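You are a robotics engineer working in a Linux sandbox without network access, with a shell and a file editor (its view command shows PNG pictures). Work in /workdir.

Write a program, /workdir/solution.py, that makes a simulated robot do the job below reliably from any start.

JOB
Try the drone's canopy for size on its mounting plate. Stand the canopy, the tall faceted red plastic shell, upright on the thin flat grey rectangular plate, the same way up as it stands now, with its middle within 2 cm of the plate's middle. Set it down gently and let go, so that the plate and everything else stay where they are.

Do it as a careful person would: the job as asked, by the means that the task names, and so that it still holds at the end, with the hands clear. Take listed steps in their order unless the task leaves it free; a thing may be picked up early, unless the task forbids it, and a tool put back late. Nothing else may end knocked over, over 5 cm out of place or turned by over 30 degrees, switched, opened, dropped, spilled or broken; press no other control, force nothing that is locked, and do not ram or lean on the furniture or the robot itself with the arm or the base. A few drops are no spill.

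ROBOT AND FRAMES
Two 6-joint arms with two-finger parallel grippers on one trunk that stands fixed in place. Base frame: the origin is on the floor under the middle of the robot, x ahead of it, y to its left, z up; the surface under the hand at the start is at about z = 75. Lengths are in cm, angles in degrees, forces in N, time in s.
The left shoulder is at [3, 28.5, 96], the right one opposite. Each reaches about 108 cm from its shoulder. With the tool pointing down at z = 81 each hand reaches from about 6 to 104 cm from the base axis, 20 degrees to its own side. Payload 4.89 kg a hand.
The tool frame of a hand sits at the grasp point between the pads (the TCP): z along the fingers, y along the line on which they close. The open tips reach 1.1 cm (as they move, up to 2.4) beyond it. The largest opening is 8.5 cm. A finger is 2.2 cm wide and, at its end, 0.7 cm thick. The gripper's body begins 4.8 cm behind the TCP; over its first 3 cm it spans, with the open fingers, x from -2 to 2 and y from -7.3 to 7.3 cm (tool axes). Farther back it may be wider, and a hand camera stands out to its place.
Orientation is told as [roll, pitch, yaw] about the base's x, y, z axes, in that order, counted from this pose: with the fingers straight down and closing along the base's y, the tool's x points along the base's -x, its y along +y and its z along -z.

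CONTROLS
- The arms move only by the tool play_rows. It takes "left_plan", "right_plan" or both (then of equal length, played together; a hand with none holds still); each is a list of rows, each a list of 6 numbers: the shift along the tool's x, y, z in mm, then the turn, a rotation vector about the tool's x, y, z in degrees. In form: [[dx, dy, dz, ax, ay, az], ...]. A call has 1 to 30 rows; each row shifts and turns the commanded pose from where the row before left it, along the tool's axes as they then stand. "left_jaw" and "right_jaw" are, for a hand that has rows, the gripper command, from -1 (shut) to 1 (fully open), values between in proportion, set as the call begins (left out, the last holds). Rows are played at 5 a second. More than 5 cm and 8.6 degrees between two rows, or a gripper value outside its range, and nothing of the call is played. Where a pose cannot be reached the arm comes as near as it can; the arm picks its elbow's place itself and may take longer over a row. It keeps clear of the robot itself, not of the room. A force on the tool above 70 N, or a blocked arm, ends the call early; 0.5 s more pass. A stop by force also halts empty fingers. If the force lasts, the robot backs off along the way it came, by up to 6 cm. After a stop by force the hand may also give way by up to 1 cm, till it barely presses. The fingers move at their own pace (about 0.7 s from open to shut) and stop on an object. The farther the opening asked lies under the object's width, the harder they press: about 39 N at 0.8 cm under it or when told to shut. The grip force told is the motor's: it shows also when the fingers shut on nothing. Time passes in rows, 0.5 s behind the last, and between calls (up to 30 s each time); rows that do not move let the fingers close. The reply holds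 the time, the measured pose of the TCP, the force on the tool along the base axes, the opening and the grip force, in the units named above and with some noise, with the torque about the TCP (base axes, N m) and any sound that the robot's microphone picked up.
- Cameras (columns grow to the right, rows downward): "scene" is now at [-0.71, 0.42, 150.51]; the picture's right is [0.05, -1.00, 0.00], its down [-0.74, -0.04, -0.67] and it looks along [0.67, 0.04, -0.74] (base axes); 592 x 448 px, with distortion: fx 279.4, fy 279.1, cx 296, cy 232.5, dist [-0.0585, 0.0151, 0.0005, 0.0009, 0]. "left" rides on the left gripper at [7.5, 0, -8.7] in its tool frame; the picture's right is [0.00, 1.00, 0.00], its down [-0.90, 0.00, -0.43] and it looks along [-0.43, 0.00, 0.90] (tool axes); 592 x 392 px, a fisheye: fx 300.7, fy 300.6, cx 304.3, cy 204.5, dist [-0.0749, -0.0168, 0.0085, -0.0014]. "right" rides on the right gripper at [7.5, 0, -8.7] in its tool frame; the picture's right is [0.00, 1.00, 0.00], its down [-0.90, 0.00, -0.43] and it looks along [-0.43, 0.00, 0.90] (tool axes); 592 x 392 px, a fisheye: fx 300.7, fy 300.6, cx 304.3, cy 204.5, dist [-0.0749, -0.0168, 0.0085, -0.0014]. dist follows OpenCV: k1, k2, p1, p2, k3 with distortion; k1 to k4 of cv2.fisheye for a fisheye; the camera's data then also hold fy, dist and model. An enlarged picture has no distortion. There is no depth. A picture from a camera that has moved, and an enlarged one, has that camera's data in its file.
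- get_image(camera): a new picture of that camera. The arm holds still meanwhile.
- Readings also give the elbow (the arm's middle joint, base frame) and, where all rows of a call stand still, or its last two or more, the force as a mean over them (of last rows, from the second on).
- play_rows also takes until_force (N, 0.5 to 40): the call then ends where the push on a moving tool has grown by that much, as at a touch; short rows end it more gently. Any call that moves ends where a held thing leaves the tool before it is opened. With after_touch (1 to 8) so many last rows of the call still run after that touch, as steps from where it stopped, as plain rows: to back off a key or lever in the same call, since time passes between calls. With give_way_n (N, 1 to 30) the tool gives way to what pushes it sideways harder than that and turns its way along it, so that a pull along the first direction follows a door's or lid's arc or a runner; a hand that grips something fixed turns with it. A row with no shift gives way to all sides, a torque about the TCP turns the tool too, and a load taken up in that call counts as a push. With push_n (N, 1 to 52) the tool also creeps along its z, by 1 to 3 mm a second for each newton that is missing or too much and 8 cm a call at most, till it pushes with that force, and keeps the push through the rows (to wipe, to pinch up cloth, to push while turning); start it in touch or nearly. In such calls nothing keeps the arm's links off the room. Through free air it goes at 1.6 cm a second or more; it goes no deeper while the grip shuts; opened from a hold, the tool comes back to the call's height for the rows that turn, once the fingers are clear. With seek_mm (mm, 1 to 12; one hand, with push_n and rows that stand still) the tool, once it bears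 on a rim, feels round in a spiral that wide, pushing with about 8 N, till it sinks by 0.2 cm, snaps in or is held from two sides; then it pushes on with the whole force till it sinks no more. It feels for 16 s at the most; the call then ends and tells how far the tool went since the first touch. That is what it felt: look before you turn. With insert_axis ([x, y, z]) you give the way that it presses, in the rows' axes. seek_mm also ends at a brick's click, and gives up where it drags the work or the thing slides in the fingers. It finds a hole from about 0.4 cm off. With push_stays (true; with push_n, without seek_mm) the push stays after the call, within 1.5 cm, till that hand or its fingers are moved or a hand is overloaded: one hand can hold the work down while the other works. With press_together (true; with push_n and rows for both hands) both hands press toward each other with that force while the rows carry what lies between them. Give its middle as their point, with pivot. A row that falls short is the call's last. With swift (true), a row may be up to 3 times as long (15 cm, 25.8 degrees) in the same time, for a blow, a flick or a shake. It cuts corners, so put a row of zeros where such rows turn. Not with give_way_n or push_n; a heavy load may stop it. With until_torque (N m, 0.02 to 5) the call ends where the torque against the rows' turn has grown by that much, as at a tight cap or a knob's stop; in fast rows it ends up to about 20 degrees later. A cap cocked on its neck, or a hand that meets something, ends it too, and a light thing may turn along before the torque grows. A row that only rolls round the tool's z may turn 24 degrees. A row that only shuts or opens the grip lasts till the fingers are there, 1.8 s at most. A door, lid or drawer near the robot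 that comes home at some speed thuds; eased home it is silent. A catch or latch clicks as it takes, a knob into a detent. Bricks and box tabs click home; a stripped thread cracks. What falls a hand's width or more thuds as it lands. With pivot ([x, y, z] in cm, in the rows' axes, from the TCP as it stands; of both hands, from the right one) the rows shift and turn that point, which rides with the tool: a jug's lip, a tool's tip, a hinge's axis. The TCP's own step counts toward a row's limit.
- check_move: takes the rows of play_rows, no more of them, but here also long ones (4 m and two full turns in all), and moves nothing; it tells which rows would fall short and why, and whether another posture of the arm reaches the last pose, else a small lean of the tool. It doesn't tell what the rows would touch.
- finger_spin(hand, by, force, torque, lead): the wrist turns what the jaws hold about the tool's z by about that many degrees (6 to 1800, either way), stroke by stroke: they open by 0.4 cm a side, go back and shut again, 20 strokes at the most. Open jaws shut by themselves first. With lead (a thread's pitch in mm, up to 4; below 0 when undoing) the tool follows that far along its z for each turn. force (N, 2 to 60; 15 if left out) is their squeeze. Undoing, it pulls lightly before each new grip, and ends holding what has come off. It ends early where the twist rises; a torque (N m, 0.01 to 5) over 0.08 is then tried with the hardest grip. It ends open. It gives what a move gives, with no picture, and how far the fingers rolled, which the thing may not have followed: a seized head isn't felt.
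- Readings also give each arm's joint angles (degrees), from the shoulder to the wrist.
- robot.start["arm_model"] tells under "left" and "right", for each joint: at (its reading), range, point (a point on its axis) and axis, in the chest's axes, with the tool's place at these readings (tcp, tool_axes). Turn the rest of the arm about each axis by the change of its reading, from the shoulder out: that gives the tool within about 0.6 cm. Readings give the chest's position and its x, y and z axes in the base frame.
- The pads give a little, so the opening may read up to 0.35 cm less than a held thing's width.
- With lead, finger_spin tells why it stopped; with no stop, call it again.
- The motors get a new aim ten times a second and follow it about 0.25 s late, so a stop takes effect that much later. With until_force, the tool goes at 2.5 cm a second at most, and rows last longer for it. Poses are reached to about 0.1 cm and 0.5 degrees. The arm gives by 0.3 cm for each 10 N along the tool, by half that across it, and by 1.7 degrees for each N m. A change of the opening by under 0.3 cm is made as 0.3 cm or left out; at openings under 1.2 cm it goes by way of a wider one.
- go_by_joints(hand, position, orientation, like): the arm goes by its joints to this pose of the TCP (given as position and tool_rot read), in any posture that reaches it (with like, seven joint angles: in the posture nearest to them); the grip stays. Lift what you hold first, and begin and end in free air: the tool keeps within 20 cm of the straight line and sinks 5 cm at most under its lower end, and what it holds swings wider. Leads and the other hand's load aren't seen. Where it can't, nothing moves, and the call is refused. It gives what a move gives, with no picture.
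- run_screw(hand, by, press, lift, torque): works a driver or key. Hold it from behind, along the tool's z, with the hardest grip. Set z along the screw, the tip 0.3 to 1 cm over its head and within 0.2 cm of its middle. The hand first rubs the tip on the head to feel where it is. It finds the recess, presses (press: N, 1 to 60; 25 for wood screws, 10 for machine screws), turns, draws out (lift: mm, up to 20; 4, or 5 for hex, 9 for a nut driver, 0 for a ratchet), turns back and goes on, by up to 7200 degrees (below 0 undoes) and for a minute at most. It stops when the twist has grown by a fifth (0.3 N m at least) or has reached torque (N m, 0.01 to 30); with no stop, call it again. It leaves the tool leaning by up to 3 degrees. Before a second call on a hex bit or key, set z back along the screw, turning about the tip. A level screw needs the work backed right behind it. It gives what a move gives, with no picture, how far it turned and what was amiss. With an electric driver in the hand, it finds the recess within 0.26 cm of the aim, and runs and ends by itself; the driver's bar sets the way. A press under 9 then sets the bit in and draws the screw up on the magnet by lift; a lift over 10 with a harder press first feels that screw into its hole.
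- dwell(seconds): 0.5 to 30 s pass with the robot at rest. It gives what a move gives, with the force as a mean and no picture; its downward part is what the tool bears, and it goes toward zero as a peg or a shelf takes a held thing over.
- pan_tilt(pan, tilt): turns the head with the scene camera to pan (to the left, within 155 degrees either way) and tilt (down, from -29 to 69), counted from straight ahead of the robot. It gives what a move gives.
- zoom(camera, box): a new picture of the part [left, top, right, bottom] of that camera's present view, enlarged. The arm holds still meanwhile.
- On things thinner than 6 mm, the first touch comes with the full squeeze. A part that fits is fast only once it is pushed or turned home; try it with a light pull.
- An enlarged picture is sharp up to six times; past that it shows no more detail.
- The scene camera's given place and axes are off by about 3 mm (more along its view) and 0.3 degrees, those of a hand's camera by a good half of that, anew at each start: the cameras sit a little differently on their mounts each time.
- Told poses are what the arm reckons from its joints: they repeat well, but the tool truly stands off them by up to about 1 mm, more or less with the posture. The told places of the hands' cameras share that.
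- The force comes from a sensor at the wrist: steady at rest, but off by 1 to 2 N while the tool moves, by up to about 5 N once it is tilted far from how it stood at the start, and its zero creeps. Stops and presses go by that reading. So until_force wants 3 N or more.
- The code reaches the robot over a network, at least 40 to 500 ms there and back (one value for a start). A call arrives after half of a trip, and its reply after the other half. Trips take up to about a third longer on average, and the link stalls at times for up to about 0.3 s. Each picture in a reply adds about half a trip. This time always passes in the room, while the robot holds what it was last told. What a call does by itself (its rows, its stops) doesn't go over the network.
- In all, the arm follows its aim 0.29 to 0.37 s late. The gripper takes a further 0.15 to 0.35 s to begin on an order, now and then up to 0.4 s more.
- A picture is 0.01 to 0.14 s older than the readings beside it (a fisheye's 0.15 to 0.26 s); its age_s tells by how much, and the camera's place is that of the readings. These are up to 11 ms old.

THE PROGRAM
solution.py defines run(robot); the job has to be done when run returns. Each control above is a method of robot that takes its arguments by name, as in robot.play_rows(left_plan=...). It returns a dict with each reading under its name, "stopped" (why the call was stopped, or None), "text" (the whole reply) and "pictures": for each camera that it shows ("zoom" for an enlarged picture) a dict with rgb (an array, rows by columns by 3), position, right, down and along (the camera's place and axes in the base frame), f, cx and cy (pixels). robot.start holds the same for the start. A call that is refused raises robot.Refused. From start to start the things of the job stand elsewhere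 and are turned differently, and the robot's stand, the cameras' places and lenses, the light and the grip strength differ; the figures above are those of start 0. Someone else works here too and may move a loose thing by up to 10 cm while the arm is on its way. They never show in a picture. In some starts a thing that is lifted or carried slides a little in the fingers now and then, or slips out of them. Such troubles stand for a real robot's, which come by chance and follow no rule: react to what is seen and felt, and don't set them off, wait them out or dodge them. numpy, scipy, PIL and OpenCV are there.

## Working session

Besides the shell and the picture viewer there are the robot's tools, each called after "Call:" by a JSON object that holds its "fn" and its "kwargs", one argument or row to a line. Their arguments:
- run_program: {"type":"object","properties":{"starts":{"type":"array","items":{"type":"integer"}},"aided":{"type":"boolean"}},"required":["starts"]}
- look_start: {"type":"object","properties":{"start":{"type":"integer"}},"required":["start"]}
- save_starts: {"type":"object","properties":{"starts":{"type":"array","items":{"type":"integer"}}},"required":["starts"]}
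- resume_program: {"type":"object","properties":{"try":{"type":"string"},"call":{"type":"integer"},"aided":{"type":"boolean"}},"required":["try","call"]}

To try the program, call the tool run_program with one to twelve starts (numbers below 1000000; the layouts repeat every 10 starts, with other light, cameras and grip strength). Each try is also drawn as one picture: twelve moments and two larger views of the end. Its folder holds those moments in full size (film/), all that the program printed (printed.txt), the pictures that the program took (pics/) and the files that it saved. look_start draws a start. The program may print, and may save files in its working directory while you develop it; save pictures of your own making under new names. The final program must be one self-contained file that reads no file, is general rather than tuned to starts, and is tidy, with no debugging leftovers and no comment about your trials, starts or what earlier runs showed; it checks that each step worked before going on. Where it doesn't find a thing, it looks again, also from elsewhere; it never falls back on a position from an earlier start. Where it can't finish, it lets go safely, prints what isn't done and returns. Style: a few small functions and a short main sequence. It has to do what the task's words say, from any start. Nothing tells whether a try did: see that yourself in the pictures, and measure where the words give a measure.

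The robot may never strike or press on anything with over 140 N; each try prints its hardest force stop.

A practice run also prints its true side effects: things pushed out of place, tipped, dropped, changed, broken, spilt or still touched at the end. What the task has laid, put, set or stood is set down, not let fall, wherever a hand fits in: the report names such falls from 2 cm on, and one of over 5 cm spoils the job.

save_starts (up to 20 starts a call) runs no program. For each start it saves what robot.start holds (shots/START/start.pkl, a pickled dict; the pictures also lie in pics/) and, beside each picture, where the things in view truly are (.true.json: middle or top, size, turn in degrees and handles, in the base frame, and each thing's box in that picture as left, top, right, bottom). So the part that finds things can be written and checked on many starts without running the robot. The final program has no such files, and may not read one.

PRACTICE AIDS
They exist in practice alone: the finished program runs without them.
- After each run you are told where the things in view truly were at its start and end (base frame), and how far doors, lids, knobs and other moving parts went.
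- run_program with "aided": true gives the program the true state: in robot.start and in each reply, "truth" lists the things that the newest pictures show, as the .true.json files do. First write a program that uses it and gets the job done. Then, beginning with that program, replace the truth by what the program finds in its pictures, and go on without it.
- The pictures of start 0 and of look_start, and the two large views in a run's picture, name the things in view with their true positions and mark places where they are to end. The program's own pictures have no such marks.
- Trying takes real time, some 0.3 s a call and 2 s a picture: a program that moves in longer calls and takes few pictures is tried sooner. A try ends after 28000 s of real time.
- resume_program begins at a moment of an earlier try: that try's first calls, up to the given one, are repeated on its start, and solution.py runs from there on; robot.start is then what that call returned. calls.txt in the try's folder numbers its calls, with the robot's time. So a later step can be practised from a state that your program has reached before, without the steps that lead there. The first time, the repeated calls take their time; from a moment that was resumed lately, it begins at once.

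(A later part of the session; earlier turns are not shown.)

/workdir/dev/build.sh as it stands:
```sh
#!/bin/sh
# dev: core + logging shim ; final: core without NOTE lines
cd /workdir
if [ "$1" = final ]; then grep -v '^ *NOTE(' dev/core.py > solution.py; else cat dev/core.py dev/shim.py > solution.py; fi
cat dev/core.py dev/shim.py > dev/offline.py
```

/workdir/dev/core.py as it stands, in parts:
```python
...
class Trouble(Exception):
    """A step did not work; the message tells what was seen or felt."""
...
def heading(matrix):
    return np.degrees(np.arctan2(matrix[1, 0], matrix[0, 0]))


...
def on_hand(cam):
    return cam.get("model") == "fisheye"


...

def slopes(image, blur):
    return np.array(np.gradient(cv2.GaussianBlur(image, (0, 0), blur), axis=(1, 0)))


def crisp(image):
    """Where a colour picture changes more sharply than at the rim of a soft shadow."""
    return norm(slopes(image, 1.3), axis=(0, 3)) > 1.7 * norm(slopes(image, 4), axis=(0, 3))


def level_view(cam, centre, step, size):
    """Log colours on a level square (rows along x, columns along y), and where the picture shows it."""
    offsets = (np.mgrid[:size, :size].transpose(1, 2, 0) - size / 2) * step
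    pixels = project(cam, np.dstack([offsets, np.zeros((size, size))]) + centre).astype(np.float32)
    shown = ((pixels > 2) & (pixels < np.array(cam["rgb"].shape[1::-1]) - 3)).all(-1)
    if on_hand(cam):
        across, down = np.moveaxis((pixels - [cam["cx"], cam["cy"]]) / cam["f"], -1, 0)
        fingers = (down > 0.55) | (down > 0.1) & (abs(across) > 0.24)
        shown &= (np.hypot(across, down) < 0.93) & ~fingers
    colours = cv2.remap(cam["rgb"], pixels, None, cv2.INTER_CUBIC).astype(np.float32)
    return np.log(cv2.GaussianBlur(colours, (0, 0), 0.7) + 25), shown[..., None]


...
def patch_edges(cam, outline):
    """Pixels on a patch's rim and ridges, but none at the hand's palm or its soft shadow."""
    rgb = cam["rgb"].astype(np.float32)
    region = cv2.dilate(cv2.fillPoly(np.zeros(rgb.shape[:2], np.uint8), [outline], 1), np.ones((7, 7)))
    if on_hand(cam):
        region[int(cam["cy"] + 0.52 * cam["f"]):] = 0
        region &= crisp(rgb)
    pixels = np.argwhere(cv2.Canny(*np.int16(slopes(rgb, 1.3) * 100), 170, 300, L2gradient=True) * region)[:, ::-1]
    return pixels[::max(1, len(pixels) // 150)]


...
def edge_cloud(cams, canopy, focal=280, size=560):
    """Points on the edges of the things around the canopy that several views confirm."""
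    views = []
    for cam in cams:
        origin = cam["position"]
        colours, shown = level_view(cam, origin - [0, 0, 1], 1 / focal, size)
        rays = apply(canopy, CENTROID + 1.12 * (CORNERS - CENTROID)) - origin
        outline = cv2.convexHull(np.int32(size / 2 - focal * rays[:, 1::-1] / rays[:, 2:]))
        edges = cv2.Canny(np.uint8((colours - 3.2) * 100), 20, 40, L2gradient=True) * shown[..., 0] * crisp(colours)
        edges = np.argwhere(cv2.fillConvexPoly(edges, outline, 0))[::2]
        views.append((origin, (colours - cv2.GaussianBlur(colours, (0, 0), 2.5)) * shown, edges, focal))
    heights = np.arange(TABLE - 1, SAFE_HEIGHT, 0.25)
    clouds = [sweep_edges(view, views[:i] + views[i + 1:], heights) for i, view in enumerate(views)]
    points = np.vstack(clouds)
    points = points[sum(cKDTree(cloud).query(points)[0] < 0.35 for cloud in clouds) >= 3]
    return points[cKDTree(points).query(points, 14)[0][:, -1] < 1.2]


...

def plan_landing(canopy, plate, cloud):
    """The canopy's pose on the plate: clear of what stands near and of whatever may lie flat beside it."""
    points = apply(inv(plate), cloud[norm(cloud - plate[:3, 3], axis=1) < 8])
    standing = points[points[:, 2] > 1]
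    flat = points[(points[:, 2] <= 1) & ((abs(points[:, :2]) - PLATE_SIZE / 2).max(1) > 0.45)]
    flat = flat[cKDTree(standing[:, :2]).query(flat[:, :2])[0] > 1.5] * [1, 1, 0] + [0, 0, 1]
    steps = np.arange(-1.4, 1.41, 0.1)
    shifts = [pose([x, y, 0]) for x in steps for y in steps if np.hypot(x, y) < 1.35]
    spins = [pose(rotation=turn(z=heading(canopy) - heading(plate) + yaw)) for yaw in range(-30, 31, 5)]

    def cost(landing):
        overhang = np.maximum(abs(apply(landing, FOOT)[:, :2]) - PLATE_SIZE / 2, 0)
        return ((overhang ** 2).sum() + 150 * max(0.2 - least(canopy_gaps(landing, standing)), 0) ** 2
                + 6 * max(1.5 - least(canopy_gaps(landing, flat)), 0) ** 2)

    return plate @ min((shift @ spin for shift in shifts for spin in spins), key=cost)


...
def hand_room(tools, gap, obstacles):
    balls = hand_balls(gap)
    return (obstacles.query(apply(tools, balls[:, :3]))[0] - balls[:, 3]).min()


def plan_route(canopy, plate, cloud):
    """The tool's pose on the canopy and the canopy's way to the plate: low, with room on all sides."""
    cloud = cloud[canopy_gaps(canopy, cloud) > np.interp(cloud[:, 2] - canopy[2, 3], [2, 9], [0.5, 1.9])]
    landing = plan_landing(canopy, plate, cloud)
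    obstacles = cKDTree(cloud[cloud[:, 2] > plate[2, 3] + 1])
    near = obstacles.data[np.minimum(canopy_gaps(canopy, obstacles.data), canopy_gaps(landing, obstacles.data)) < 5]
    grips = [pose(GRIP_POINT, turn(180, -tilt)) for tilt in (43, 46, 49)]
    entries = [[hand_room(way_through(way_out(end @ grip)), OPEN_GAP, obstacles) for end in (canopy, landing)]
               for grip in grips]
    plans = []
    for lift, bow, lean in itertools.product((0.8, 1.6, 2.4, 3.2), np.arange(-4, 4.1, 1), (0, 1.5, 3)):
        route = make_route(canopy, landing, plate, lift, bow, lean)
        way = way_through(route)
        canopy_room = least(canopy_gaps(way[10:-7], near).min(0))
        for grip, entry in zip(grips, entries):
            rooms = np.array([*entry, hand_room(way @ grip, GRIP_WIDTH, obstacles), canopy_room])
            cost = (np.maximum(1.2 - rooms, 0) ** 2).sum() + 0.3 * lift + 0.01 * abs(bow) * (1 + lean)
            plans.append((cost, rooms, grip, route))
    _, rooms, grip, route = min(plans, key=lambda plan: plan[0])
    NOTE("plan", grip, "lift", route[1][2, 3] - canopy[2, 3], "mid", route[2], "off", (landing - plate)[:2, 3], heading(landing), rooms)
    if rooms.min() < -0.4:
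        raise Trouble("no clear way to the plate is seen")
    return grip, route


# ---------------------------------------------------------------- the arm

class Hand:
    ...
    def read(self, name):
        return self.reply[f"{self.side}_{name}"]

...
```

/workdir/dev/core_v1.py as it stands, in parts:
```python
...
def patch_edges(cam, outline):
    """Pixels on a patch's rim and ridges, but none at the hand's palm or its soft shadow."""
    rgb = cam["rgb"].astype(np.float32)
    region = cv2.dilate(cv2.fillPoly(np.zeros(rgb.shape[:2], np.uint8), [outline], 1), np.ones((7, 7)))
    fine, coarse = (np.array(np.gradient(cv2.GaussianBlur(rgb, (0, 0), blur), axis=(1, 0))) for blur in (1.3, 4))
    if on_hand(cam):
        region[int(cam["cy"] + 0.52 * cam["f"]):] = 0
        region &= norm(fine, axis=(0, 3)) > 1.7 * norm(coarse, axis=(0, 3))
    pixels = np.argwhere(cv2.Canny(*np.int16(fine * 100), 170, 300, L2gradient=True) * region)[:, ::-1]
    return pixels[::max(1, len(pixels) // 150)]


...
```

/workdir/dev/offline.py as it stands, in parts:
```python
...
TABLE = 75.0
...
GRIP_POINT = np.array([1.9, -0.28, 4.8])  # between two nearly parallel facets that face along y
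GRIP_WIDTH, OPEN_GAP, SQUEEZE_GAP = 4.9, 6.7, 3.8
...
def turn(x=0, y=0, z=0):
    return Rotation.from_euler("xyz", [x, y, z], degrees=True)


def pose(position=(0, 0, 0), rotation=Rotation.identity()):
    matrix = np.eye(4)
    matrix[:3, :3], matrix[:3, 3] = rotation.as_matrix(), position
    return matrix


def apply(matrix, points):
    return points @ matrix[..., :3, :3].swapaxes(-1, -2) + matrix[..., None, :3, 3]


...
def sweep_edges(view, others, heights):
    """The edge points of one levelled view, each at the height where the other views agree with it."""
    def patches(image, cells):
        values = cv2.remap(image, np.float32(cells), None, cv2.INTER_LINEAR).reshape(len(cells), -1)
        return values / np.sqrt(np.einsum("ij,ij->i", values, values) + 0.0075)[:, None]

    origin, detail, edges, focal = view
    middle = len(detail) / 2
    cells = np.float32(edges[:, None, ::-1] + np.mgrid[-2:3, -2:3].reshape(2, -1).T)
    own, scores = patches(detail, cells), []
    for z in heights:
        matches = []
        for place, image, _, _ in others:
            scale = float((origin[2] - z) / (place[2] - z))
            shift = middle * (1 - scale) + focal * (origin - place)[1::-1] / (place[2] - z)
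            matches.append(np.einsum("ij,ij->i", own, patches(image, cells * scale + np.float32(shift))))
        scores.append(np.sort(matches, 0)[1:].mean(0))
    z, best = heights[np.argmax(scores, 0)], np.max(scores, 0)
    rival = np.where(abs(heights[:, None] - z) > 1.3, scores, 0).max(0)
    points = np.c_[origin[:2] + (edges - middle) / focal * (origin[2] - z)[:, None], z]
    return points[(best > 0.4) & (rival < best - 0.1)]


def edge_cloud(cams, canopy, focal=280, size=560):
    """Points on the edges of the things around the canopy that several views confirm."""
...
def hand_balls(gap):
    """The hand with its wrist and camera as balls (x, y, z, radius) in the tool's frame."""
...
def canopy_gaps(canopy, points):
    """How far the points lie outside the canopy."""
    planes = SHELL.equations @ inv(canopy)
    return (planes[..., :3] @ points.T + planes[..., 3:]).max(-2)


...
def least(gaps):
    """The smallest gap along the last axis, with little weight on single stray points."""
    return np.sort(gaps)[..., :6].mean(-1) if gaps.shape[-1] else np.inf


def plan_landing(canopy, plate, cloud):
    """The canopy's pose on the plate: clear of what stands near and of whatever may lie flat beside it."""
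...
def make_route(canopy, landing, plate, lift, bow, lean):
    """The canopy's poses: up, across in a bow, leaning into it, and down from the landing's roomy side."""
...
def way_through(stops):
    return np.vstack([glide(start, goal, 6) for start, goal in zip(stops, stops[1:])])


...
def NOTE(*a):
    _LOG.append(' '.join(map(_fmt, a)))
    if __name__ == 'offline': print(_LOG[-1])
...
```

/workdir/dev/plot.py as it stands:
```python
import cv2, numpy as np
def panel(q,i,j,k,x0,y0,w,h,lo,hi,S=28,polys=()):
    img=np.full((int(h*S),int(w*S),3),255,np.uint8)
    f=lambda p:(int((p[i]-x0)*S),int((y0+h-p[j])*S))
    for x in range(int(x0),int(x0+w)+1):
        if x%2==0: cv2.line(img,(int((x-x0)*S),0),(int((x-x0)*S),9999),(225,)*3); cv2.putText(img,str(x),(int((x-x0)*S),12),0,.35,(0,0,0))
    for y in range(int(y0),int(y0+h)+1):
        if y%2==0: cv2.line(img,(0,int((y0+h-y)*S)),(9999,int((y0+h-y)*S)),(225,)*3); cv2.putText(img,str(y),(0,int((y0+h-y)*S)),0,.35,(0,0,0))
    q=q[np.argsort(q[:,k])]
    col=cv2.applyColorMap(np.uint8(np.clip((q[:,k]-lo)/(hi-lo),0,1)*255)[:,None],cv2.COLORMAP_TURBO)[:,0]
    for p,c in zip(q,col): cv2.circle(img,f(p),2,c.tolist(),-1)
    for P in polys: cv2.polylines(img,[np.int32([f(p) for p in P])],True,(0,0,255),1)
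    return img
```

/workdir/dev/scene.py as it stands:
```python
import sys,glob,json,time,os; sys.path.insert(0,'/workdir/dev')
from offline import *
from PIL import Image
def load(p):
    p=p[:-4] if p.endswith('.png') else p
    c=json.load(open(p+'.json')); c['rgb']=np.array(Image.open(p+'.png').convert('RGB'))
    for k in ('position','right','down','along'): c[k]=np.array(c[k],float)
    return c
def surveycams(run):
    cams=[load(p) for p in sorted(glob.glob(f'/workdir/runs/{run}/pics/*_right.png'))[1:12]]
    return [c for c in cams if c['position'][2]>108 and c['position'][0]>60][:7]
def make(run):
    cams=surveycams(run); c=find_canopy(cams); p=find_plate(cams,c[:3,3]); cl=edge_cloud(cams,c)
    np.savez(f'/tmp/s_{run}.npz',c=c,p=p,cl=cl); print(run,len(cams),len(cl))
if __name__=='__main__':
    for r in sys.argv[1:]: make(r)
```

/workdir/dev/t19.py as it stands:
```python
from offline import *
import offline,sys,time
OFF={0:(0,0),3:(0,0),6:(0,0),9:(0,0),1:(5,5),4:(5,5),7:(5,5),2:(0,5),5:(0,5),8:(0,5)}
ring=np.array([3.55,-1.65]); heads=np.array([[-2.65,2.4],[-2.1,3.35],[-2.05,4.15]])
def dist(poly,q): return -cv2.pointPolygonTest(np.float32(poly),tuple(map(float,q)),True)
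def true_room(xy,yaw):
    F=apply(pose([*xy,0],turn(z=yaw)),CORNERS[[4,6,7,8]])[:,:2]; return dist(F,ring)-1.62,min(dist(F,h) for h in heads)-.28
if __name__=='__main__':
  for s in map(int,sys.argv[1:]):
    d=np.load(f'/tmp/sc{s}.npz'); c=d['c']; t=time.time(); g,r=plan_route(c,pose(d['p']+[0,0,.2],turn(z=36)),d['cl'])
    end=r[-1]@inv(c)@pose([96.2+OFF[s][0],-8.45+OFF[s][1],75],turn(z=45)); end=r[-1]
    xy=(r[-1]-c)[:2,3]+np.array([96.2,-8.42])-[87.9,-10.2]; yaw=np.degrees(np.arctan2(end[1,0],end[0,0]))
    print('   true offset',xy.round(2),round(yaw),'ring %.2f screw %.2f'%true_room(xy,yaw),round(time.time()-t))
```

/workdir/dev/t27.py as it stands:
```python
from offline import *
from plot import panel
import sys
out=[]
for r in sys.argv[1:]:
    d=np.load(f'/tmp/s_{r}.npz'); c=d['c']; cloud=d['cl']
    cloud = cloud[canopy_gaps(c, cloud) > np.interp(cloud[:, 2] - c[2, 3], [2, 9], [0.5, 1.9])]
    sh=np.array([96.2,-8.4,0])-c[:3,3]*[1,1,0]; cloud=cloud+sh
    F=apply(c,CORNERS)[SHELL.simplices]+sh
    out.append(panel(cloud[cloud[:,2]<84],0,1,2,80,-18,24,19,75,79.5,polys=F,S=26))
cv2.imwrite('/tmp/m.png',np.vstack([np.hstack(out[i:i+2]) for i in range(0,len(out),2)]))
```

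View /tmp/m.png

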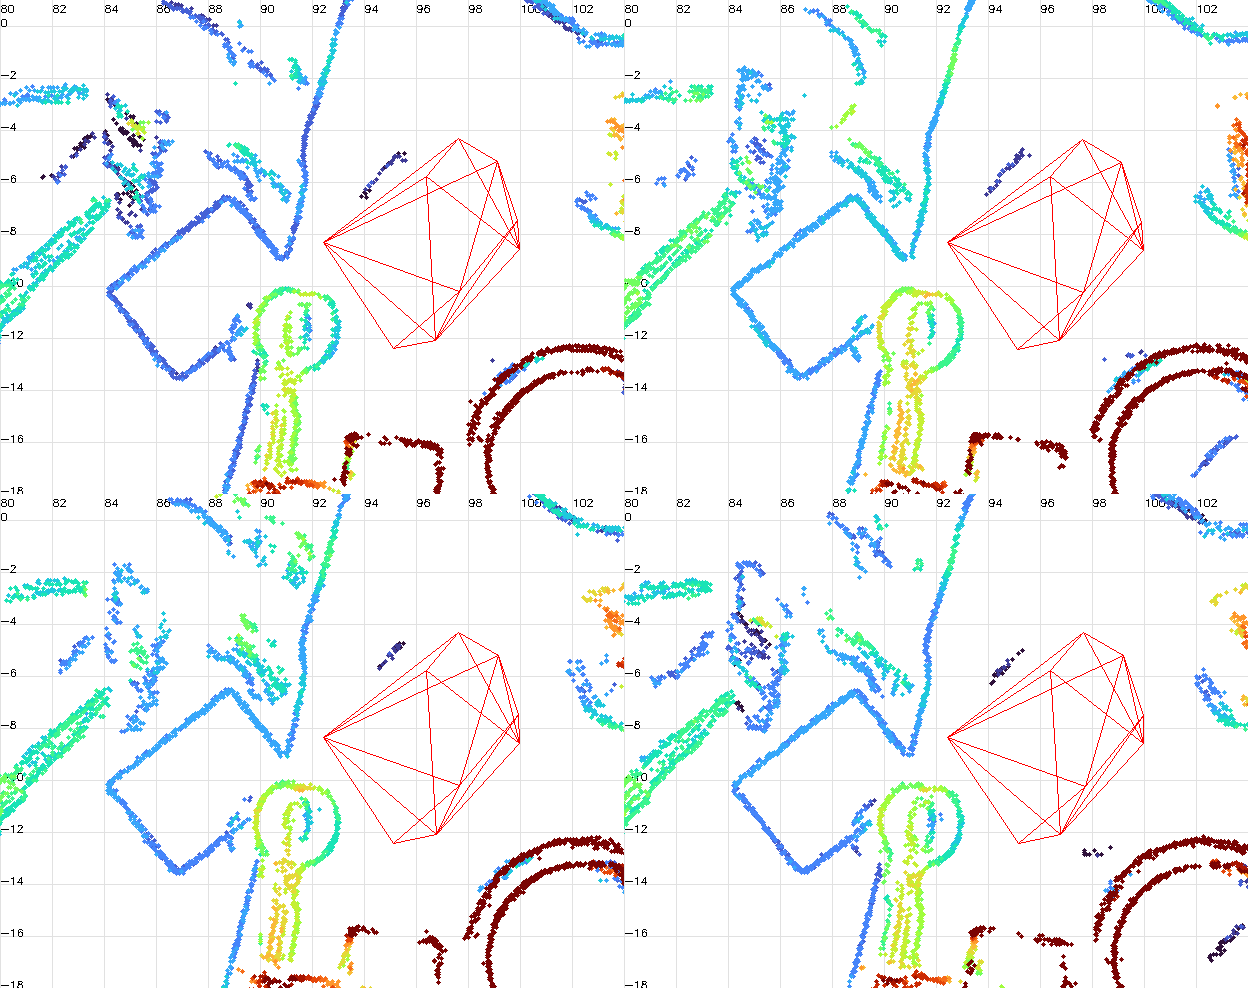

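```bash
cd /workdir/dev && cat > t28.py <<'EOF'
from scene import *
cams=surveycams('011_start12'); out=[]
for c in cams[:6]:
    col,sh=level_view(c,np.array([90,1.,75.5]),.04,420)
    out.append(np.uint8(np.clip(np.exp(col)-25,0,255))[::-1,::-1])
Image.fromarray(np.vstack([np.hstack(out[:3]),np.hstack(out[3:])])).save('/tmp/m.png')
EOF
python3 t28.py
```

```text
(no output)
```

View /tmp/m.png

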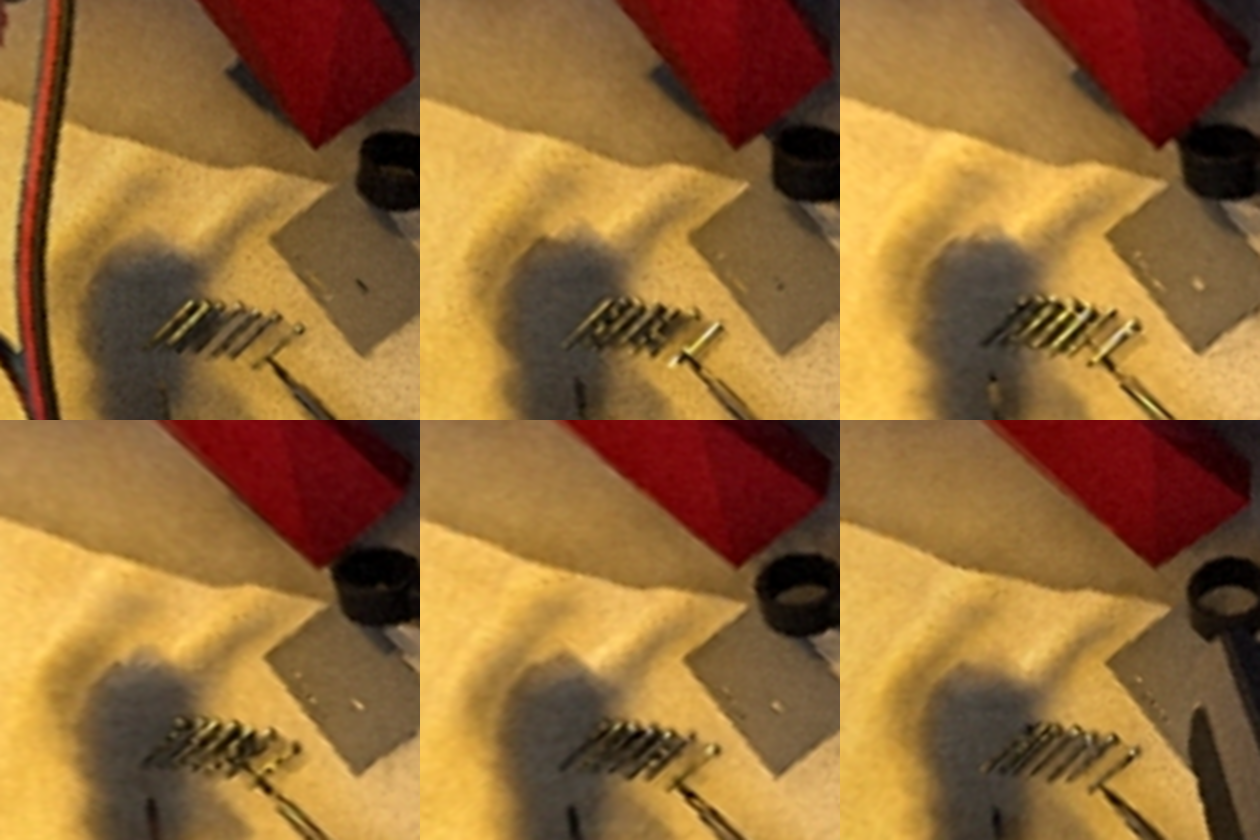

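```bash
cd /workdir && python3 - <<'EOF'
s=open('dev/core.py').read()
s=s.replace("itertools.product((0.8, 1.6, 2.4, 3.2), np.arange(-4, 4.1, 1), (0, 1.5, 3))","itertools.product((0.8, 1.2, 1.6, 2.4, 3.2), np.arange(-4, 4.1, 0.5), (0, 1.5, 2.5))")
s=s.replace("+ 0.3 * lift +","+ 0.4 * lift +")
open('dev/core.py','w').write(s)
EOF
dev/build.sh; cd dev; (python3 scene.py 007_start1 007_start2 007_start3 007_start4 010_start0 >/dev/null & python3 scene.py 007_start5 007_start6 007_start7 007_start8 010_start7 > /dev/null; wait); cat > t29.py <<'EOF'
from offline import *
from t19 import true_room
import glob,time,sys
np.set_printoptions(linewidth=220,suppress=True)
for f in sorted(glob.glob('/tmp/s_*.npz'))[int(sys.argv[1])::2]:
    d=np.load(f); c=d['c']; t=time.time(); g,r=plan_route(c,d['p'],d['cl'])
    xy=(r[-1]-c)[:2,3]+np.array([96.2,-8.42])-[87.9,-10.2]
    print('  ',f[7:-4],'true offset',xy.round(2),'ring %.2f screw %.2f'%true_room(xy,heading(r[-1])),'mid',(r[2]-c)[:3,3].round(1),round(time.time()-t))
EOF
python3 t29.py 0 > /tmp/o0 & python3 t29.py 1 > /tmp/o1; wait; cat /tmp/o0 /tmp/o1 | sed 's/plan \[ 1.9  -0.28  4.8 \]//'
```

```text
 [180. -43.   0.] lift 1.67 mid [98.83 -0.   77.17] [ 8.5 -4.7 46.5] off [-1.13 -0.32] 55.08 [0.3  1.15 0.98 0.54]
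   007_start1 true offset [-1.19 -0.3 ] ring 0.20 screw 0.59 mid [-2.6  3.5  2.2] 6
 [180. -43.   0.] lift 1.47 mid [93.65 -4.88 77.32] [ 8.4 -4.9 46.2] off [-1.13 -0.32] 54.85 [0.35 1.09 0.95 0.45]
   007_start3 true offset [-1.19 -0.3 ] ring 0.19 screw 0.59 mid [-2.6  3.5  2. ] 5
 [180. -43.   0.] lift 1.94 mid [93.36  0.3  77.57] [ 8.6 -5.2 47.4] off [-0.88 -0.15] 60.27 [0.26 0.9  0.84 0.5 ]
   007_start5 true offset [-0.95 -0.12] ring 0.17 screw 0.57 mid [-2.4  3.6  2.5] 4
 [180. -43.   0.] lift 2.91 mid [99.59 -5.34 78.  ] [-2.5  3.1 45.6] off [-1.12  0.18] 45.72 [0.13 0.8  0.8  0.71]
   007_start7 true offset [-1.1   0.26] ring 0.21 screw 0.26 mid [-1.5 -1.7  3.1] 3
 [180. -43.   0.] lift 1.42 mid [93.64 -4.81 77.47] [ 8.5 -5.5 47.1] off [-0.9  -0.29] 60.00 [0.28 0.94 0.94 0.38]
   010_start0 true offset [-0.97 -0.26] ring 0.12 screw 0.65 mid [-2.5  3.5  1.9] 5
 [180. -43.   0.] lift 1.58 mid [93.99 -5.02 77.17] [ 8.2 -5.2 45.9] off [-1.21 -0.38] 54.63 [0.2  1.19 0.83 0.52]
   011_start10 true offset [-1.27 -0.35] ring 0.22 screw 0.59 mid [-2.6  3.5  2.1] 5
 [180. -43.   0.] lift 1.48 mid [93.58  0.23 77.32] [ 8.3 -5.2 46.1] off [-1.13 -0.3 ] 54.75 [0.36 0.85 0.96 0.52]
   011_start12 true offset [-1.2  -0.28] ring 0.20 screw 0.58 mid [-2.6  3.5  2. ] 4
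 [180. -43.   0.] lift 1.61 mid [93.48  0.09 77.32] [ 8.3 -4.9 46.1] off [-1.21 -0.36] 54.74 [0.09 1.13 0.74 0.54]
   007_start2 true offset [-1.28 -0.34] ring 0.24 screw 0.57 mid [-2.6  3.5  2.1] 3
 [180. -43.   0.] lift 3.14 mid [99.73 -5.18 78.45] [-3.1  2.9 46.8] off [-1.13 -0.32] 55.18 [0.33 0.93 0.96 0.76]
   007_start4 true offset [-1.19 -0.3 ] ring 0.20 screw 0.59 mid [-1.4 -1.8  3.3] 4
 [180. -43.   0.] lift 3.87 mid [94.54 -8.98 79.35] [ 0.1  0.5 45.8] off [-1.14  0.04] 50.02 [0.18 0.97 0.9  1.24]
   007_start6 true offset [-1.13  0.12] ring 0.26 screw 0.36 mid [-1.6 -0.8  3.9] 4
 [180. -43.   0.] lift 3.11 mid [95.04 -5.69 78.51] [-3.8  3.3 46. ] off [-1.06  0.1 ] 50.27 [0.44 0.7  1.04 0.72]
   007_start8 true offset [-1.13  0.12] ring 0.26 screw 0.36 mid [-1.4 -2.2  3.4] 5
 [180. -43.   0.] lift 3.19 mid [99.71 -5.51 78.3 ] [-2.9  2.7 46.7] off [-1.13 -0.32] 55.09 [ 0.36 -0.09  0.76  0.9 ]
   010_start7 true offset [-1.19 -0.3 ] ring 0.20 screw 0.59 mid [-1.4 -1.8  3.4] 3
 [180. -43.   0.] lift 1.64 mid [98.78  0.08 77.62] [ 8.3 -5.4 45.8] off [-1.13 -0.3 ] 54.55 [0.39 1.15 0.92 0.56]
   011_start11 true offset [-1.2  -0.28] ring 0.20 screw 0.58 mid [-2.6  3.5  2.2] 5
 [180. -43.   0.] lift 1.61 mid [93.54 -4.94 77.32] [ 8.6 -5.2 46.3] off [-1.05 -0.25] 54.96 [0.39 1.07 0.98 0.48]
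   011_start13 true offset [-1.12 -0.22] ring 0.17 screw 0.59 mid [-2.5  3.6  2.1] 5
```

```bash
cd /workdir/dev && cat > t26.py <<'EOF'
from offline import *
import sys,glob
np.set_printoptions(linewidth=220,suppress=True)
for f in sorted(glob.glob('/tmp/s_*.npz')):
    d=np.load(f); c=d['c']; cloud=d['cl']; plate=d['p']
    cloud = cloud[canopy_gaps(c, cloud) > np.interp(cloud[:, 2] - c[2, 3], [2, 9], [0.5, 1.9])]
    landing=plan_landing(c,plate,cloud); sh=np.array([96.2,-8.4,0])-c[:3,3]*[1,1,0]
    T=cKDTree(cloud[cloud[:,2]>plate[2,3]+1]); near=T.data[norm(T.data-(c+plate)[:3,3]/2,axis=1)<16]
    balls=hand_balls(GRIP_WIDTH); ring=norm((near+sh)[:,:2]-[91.4,-11.85],axis=1)<2.2
    o=f[7:-4]+' '
    for lift,bow,lean in ((.8,-4,2.5),(1.2,-4,2),(1.2,-3.5,2)):
        r=make_route(c,landing,plate,lift,bow,lean); w=way_through(r)[10:-7]
        grip=pose(GRIP_POINT,turn(180,-43))
        h=(T.query(apply(w@grip,balls[:,:3]))[0]-balls[:,3])
        g=canopy_gaps(w,near); m=g.min(0); k=np.where(~ring,m,9).argmin()
        o+=f'| hand {h.min():.2f} ring {least(m[ring]):.2f}@{g[:,ring].min(1).argmin()} other {least(m[~ring]):.2f} {(near[k]+sh).round(0)} '
    print(o)
EOF
python3 t26.py
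```

```text
007_start1 | hand 1.02 ring 0.54@17 other 1.23 [91. -4. 90.] | hand 0.56 ring 0.51@17 other 1.15 [91. -4. 90.] | hand 0.82 ring 0.45@7 other 1.17 [91. -4. 90.] 
007_start2 | hand 0.97 ring 0.57@17 other 1.06 [88. -4. 77.] | hand 0.52 ring 0.54@17 other 0.94 [88. -4. 77.] | hand 0.78 ring 0.41@7 other 1.04 [88. -4. 77.] 
007_start3 | hand 1.04 ring 0.56@17 other 0.70 [86. -5. 77.] | hand 0.67 ring 0.52@17 other 0.82 [86. -5. 77.] | hand 0.94 ring 0.40@6 other 0.82 [86. -5. 77.] 
007_start4 | hand 1.14 ring 0.56@17 other 0.04 [85. -6. 77.] | hand 0.68 ring 0.52@17 other 0.31 [85. -6. 77.] | hand 0.95 ring 0.42@7 other 0.30 [85. -6. 77.] 
007_start5 | hand 1.10 ring 0.54@17 other 0.35 [89. -5. 77.] | hand 0.63 ring 0.50@17 other 0.61 [89. -5. 77.] | hand 0.90 ring 0.42@8 other 0.60 [89. -5. 77.] 
007_start6 | hand 1.01 ring 0.71@17 other -0.03 [85. -7. 78.] | hand 0.57 ring 0.68@17 other 0.26 [85. -7. 78.] | hand 0.79 ring 0.63@7 other 0.27 [85. -7. 78.] 
007_start7 | hand 1.06 ring 0.69@17 other -0.32 [85. -5. 78.] | hand 0.62 ring 0.66@17 other -0.22 [85. -5. 78.] | hand 0.84 ring 0.62@17 other 0.08 [85. -5. 78.] 
007_start8 | hand 0.97 ring 0.67@17 other -0.13 [85. -6. 78.] | hand 0.51 ring 0.64@17 other 0.17 [85. -6. 78.] | hand 0.76 ring 0.63@7 other 0.15 [85. -6. 78.] 
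010_start0 | hand 0.97 ring 0.51@17 other 0.38 [83. -8. 77.] | hand 0.88 ring 0.47@17 other 0.48 [86. -4. 78.] | hand 1.04 ring 0.37@8 other 0.65 [83. -8. 77.] 
010_start7 | hand 0.83 ring 0.57@17 other -0.61 [85. -6. 78.] | hand 0.67 ring 0.54@17 other -0.66 [85. -6. 78.] | hand 0.92 ring 0.46@7 other -0.24 [85. -6. 78.] 
011_start10 | hand 1.04 ring 0.58@17 other 0.57 [85. -4. 77.] | hand 0.59 ring 0.55@17 other 0.59 [86. -4. 78.] | hand 0.85 ring 0.45@7 other 0.99 [85. -4. 77.] 
011_start11 | hand 0.92 ring 0.56@17 other 1.11 [89. -3. 78.] | hand 0.46 ring 0.52@17 other 1.09 [89. -3. 78.] | hand 0.73 ring 0.48@6 other 1.09 [89. -3. 78.] 
011_start12 | hand 1.25 ring 0.56@17 other 1.15 [89. -4. 77.] | hand 0.81 ring 0.53@17 other 1.13 [89. -4. 77.] | hand 1.05 ring 0.41@7 other 1.15 [89. -4. 77.] 
011_start13 | hand 1.17 ring 0.55@17 other 0.56 [86. -4. 78.] | hand 0.71 ring 0.52@17 other 0.59 [86. -4. 78.] | hand 0.97 ring 0.52@6 other 0.96 [86. -4. 78.] 
```

```bash
cd /workdir/dev && cat > t30.py <<'EOF'
from scene import *
import offline as O, pickle
def raw(run,use):
    cams=surveycams(run); c=np.load(f'/tmp/s_{run}.npz')['c']; keep=[]
    sw=O.sweep_edges; cr=O.crisp
    def spy(*a): keep.append(sw(*a)); return keep[-1]
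    O.sweep_edges=spy
    if not use: O.crisp=lambda im: np.ones(im.shape[:2],bool)
    O.edge_cloud(cams,c); O.sweep_edges=sw; O.crisp=cr
    pickle.dump(keep,open(f'/tmp/raw{use}_{run}.pkl','wb'))
for f in sorted(glob.glob('/tmp/s_*.npz')): raw(f[7:-4],int(sys.argv[1]))
EOF
python3 t30.py 0 & python3 t30.py 1; wait
cat > t31.py <<'EOF'
from scene import *
import pickle
for use in (0,1):
  for votes,rad,k in ((3,.35,14),(4,.35,14),(4,.3,14),(3,.25,14),(3,.35,40),(5,.35,14)):
    G=[];R=[];W=[];D=[];S=[]
    for f in sorted(glob.glob('/tmp/s_*.npz')):
        d=np.load(f); c=d['c']; pz=d['p'][2,3]; cl=pickle.load(open(f'/tmp/raw{use}_{f[7:-4]}.pkl','rb'))
        sh=np.array([96.2,-8.4,76-pz])-c[:3,3]*[1,1,0]
        P=np.vstack(cl); P=P[sum(cKDTree(q).query(P)[0]<rad for q in cl)>=votes]; P=P[cKDTree(P).query(P,k)[0][:,-1]<1.2]+sh
        G.append(((abs(P[:,0]-85.3)<1.6)&(abs(P[:,1]+5.5)<2.8)&(P[:,2]>77)&(P[:,2]<85)).sum())
        S.append(((norm(P[:,:2]-[85.3,-7.8],axis=1)<.6)&(P[:,2]<77)).sum())
        R.append(((norm(P[:,:2]-[91.4,-11.85],axis=1)<2.2)&(P[:,2]>77)&(P[:,1]>-12)).sum())
        W.append(((abs(P[:,0]-92)<3)&(P[:,1]<-3.8)&(P[:,1]>-6)&(P[:,2]>88)).sum())
    print(use,votes,rad,k,'ghost',*G,'| ring',min(R),'wire',min(W),'screw',sorted(S)[:3])
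EOF
python3 t31.py | sed 's/np.int64//g'
```

```text
0 3 0.35 14 ghost 0 0 3 11 4 19 27 41 13 17 26 0 0 15 | ring 72 wire 54 screw [(2), (17), (20)]
0 4 0.35 14 ghost 0 0 2 7 0 13 16 31 9 15 19 0 0 15 | ring 63 wire 32 screw [(1), (4), (12)]
0 4 0.3 14 ghost 0 0 0 6 0 9 9 26 8 0 7 0 0 0 | ring 55 wire 14 screw [(1), (3), (7)]
0 3 0.25 14 ghost 0 0 0 0 0 13 7 20 3 14 1 0 0 0 | ring 45 wire 14 screw [(1), (5), (8)]
0 3 0.35 40 ghost 0 0 0 4 0 19 23 5 0 0 0 0 0 0 | ring 72 wire 18 screw [(2), (11), (18)]
0 5 0.35 14 ghost 0 0 0 5 0 0 8 4 0 0 0 0 0 14 | ring 50 wire 0 screw [(0), (0), (1)]
1 3 0.35 14 ghost 0 0 2 11 0 16 26 15 10 19 22 0 0 15 | ring 60 wire 37 screw [(3), (11), (21)]
1 4 0.35 14 ghost 0 0 0 4 0 3 14 5 0 19 2 0 0 12 | ring 52 wire 12 screw [(0), (5), (11)]
1 4 0.3 14 ghost 0 0 0 2 0 2 8 0 0 14 0 0 0 11 | ring 51 wire 11 screw [(0), (3), (5)]
1 3 0.25 14 ghost 0 0 0 0 0 3 6 0 0 14 0 0 0 0 | ring 45 wire 13 screw [(0), (0), (6)]
1 3 0.35 40 ghost 0 0 0 3 0 14 21 0 0 0 0 0 0 0 | ring 60 wire 13 screw [(1), (6), (9)]
1 5 0.35 14 ghost 0 0 0 2 0 0 8 0 0 14 0 0 0 0 | ring 48 wire 0 screw [(0), (0), (2)]
```

```bash
cd /workdir/dev && cat > t30.py <<'EOF'
from scene import *
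import offline as O, pickle, inspect
src=inspect.getsource(O.sweep_edges).replace("return points[(best > 0.4) & (rival < best - 0.1)]","return np.c_[points,best,rival,np.array(scores)[(heights>TABLE)&(heights<TABLE+1.3)].max(0)][(best > 0.4) & (rival < best - 0.1)]")
ns=dict(vars(O)); exec(src,ns)
def raw(run):
    cams=surveycams(run); c=np.load(f'/tmp/s_{run}.npz')['c']; keep=[]
    def spy(*a): keep.append(ns['sweep_edges'](*a)); return keep[-1][:,:3]
    O.sweep_edges=spy
    O.crisp=lambda im: np.ones(im.shape[:2],bool)
    O.edge_cloud(cams,c)
    pickle.dump(keep,open(f'/tmp/raw0_{run}.pkl','wb'))
for f in sorted(glob.glob('/tmp/s_*.npz'))[int(sys.argv[1])::2]: raw(f[7:-4])
EOF
python3 t30.py 0 & python3 t30.py 1; wait
cat > t31.py <<'EOF'
from scene import *
import pickle
for bmin,tm in ((.4,-9),(.5,-9),(.4,.2),(.4,.3),(.4,.4),(.5,.3)):
    G=[];R=[];W=[];D=[];S=[]
    for f in sorted(glob.glob('/tmp/s_*.npz')):
        d=np.load(f); c=d['c']; pz=d['p'][2,3]; cl=pickle.load(open(f'/tmp/raw0_{f[7:-4]}.pkl','rb'))
        cl=[q[(q[:,2]<76.9)|((q[:,3]>bmin)&(q[:,3]-q[:,5]>tm)),:3] for q in cl]
        sh=np.array([96.2,-8.4,76-pz])-c[:3,3]*[1,1,0]
        P=np.vstack(cl); P=P[sum(cKDTree(q).query(P)[0]<.35 for q in cl)>=3]; P=P[cKDTree(P).query(P,14)[0][:,-1]<1.2]+sh
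        G.append(((abs(P[:,0]-85.3)<1.6)&(abs(P[:,1]+5.5)<2.8)&(P[:,2]>77)&(P[:,2]<85)).sum())
        R.append(((norm(P[:,:2]-[91.4,-11.85],axis=1)<2.2)&(P[:,2]>77)&(P[:,1]>-12)).sum())
        W.append(((abs(P[:,0]-92)<3)&(P[:,1]<-3.8)&(P[:,1]>-6)&(P[:,2]>88)).sum())
    print(bmin,tm,'ghost',*G,'| ring',min(R),'wire',min(W))
EOF
python3 t31.py | sed 's/np.int64//g'
```

```text
0.4 -9 ghost 0 0 3 11 4 19 27 41 13 17 26 0 0 15 | ring 72 wire 54
0.5 -9 ghost 0 0 0 6 0 14 23 30 8 16 14 0 0 14 | ring 72 wire 28
0.4 0.2 ghost 0 0 2 6 0 0 22 30 8 0 14 0 0 0 | ring 49 wire 38
0.4 0.3 ghost 0 0 0 3 0 0 22 5 0 0 0 0 0 0 | ring 39 wire 24
0.4 0.4 ghost 0 0 0 2 0 0 22 2 0 0 0 0 0 0 | ring 21 wire 7
0.5 0.3 ghost 0 0 0 2 0 0 22 5 0 0 0 0 0 0 | ring 39 wire 5
```

```bash
cd /workdir && python3 - <<'EOF'
s=open('dev/core.py').read()
s=s.replace(''' * shown[..., 0] * crisp(colours)
''',''' * shown[..., 0]
''')
s=s.replace('''def slopes(image, blur):
    return np.array(np.gradient(cv2.GaussianBlur(image, (0, 0), blur), axis=(1, 0)))


def crisp(image):
    """Where a colour picture changes more sharply than at the rim of a soft shadow."""
    return norm(slopes(image, 1.3), axis=(0, 3)) > 1.7 * norm(slopes(image, 4), axis=(0, 3))


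''','')
s=s.replace('''    if on_hand(cam):
        region[int''','''    fine, coarse = (np.array(np.gradient(cv2.GaussianBlur(rgb, (0, 0), blur), axis=(1, 0))) for blur in (1.3, 4))
    if on_hand(cam):
        region[int''')
s=s.replace('''        region &= crisp(rgb)
    pixels = np.argwhere(cv2.Canny(*np.int16(slopes(rgb, 1.3) * 100),''','''        region &= norm(fine, axis=(0, 3)) > 1.7 * norm(coarse, axis=(0, 3))
    pixels = np.argwhere(cv2.Canny(*np.int16(fine * 100),''')
a=s.index("    plans = []\n"); b=s.index("# ---------------------------------------------------------------- the arm")
s=s[:a]+'''    plans = []
    for lift, bow, lean in itertools.product((0.8, 1.2, 1.6, 3.2), np.arange(-4.5, 5, 0.75), (0, 1.5, 2.5)):
        route = make_route(canopy, landing, plate, lift, bow, lean)
        way = way_through(route)
        crowding = shortfall(canopy_gaps(way[10:-7], near).min(0), 1)
        for grip, entry in zip(grips, entries):
            rooms = np.array([*entry, hand_room(way @ grip, GRIP_WIDTH, obstacles)])
            plans.append((30 * shortfall(rooms, 1.2) + crowding + 20 * lift + 0.2 * abs(bow) * (1 + lean), rooms, grip, route))
    cost, rooms, grip, route = min(plans, key=lambda plan: plan[0])
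    NOTE("plan", cost, grip[2, 2], "lift", route[1][2, 3] - canopy[2, 3], "mid", route[2], "off", (landing - plate)[:2, 3], heading(landing), rooms)
    if rooms.min() < -0.4 or cost > 200:
        raise Trouble("no clear way to the plate is seen")
    return grip, route


'''+s[b:]
s=s.replace('''def plan_landing(''','''def shortfall(gaps, wanted):
    return (np.maximum(wanted - gaps, 0) ** 2).sum()


def plan_landing(''')
open('dev/core.py','w').write(s)
EOF
dev/build.sh; cd dev; python3 - <<'EOF'
from scene import *
import pickle
for f in sorted(glob.glob('/tmp/s_*.npz')):
    d=dict(np.load(f)); cl=[q[:,:3] for q in pickle.load(open(f'/tmp/raw0_{f[7:-4]}.pkl','rb'))]
    P=np.vstack(cl); P=P[sum(cKDTree(q).query(P)[0]<.35 for q in cl)>=3]; d['cl']=P[cKDTree(P).query(P,14)[0][:,-1]<1.2]; np.savez(f,**d)
EOF
python3 t29.py 0 > /tmp/o0 & python3 t29.py 1 > /tmp/o1; wait; cat /tmp/o0 /tmp/o1 | paste - - | sed 's/true offset//'
```

```text
plan 59.20 -0.69 lift 1.67 mid [98.53  0.37 77.24] [ 9.6 -5.3 48.1] off [-1.17 -0.6 ] 65.08 [0.26 1.02 0.95]	   007_start1  [-1.24 -0.58] ring 0.30 screw 0.54 mid [-2.9  3.9  2.3] 4
plan 52.94 -0.73 lift 1.47 mid [93.54 -4.37 77.39] [ 9.4 -5.7 46.1] off [-1.26 -0.3 ] 54.85 [0.33 1.12 0.88]	   007_start3  [-1.33 -0.27] ring 0.32 screw 0.48 mid [-2.7  4.   2.1] 3
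plan 71.64 -0.73 lift 1.94 mid [93.23 -0.02 77.54] [ 8.3 -4.6 46.7] off [-1.21 -0.38] 55.27 [0.26 0.93 0.73]	   007_start5  [-1.27 -0.35] ring 0.24 screw 0.58 mid [-2.6  3.3  2.4] 3
plan 91.17 -0.73 lift 2.11 mid [98.81 -0.16 77.49] [ 7.9 -4.9 45.5] off [-1.2   0.12] 45.72 [0.13 0.83 0.63]	   007_start7  [-1.19  0.2 ] ring 0.24 screw 0.27 mid [-2.2  3.5  2.6] 2
plan 67.59 -0.73 lift 1.82 mid [93.65 -5.06 77.84] [ 8.1 -5.1 46.3] off [-1.13 -0.32] 55.00 [0.29 1.   0.97]	   010_start0  [-1.19 -0.3 ] ring 0.19 screw 0.59 mid [-2.5  3.3  2.3] 4
plan 52.82 -0.73 lift 1.58 mid [93.93 -5.36 77.14] [ 7.7 -4.7 46.8] off [-1.17 -0.6 ] 59.63 [0.46 1.19 1.03]	   011_start10  [-1.24 -0.58] ring 0.20 screw 0.67 mid [-2.7  3.2  2.1] 3
plan 62.12 -0.73 lift 1.48 mid [93.24  0.57 77.39] [ 9.4 -5.8 48.5] off [-1.12 -0.66] 69.75 [0.26 1.08 0.74]	   011_start12  [-1.19 -0.64] ring 0.29 screw 0.51 mid [-2.9  3.9  2.1] 3
plan 74.41 -0.73 lift 1.61 mid [93.54 -0.16 77.29] [ 7.8 -4.5 46.1] off [-1.21 -0.36] 54.74 [0.1  1.3  0.78]	   007_start2  [-1.28 -0.34] ring 0.24 screw 0.57 mid [-2.5  3.3  2.1] 2
plan 72.16 -0.73 lift 1.94 mid [98.55 -0.09 77.54] [ 7.8 -4.5 47.4] off [-1.07 -0.4 ] 60.18 [0.3  0.9  0.99]	   007_start4  [-1.13 -0.38] ring 0.21 screw 0.61 mid [-2.5  3.2  2.4] 3
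plan 111.97 -0.73 lift 1.87 mid [93.9  -4.75 77.84] [ 7.6 -5.2 45.5] off [-1.2   0.12] 50.02 [-0.12  0.71  0.47]	   007_start6  [-1.19  0.2 ] ring 0.35 screw 0.26 mid [-2.2  3.5  2.4] 2
plan 102.41 -0.69 lift 3.91 mid [94.7  -3.73 79.05] [ 0.2  0.3 46.1] off [-1.14  0.04] 50.27 [0.37 0.45 1.01]	   007_start8  [-1.21  0.06] ring 0.29 screw 0.36 mid [-1.7 -0.3  3.9] 3
plan 145.35 -0.73 lift 1.99 mid [99.11 -0.89 77.29] [ 6.  -4.3 47.4] off [-0.74  0.33] 60.09 [ 0.39 -0.23  0.5 ]	   010_start7  [-0.8   0.36] ring 0.25 screw 0.37 mid [-2.   2.8  2.4] 3
plan 48.68 -0.73 lift 1.64 mid [98.87 -0.13 77.59] [ 7.7 -5.2 45.9] off [-1.19 -0.22] 54.55 [0.39 1.15 0.97]	   011_start11  [-1.26 -0.19] ring 0.29 screw 0.48 mid [-2.5  3.3  2.1] 3
plan 55.78 -0.73 lift 1.61 mid [93.55 -5.2  77.29] [ 8.1 -4.8 46.3] off [-1.13 -0.3 ] 54.96 [0.26 1.09 0.84]	   011_start13  [-1.2  -0.28] ring 0.21 screw 0.58 mid [-2.5  3.3  2.1] 3
```

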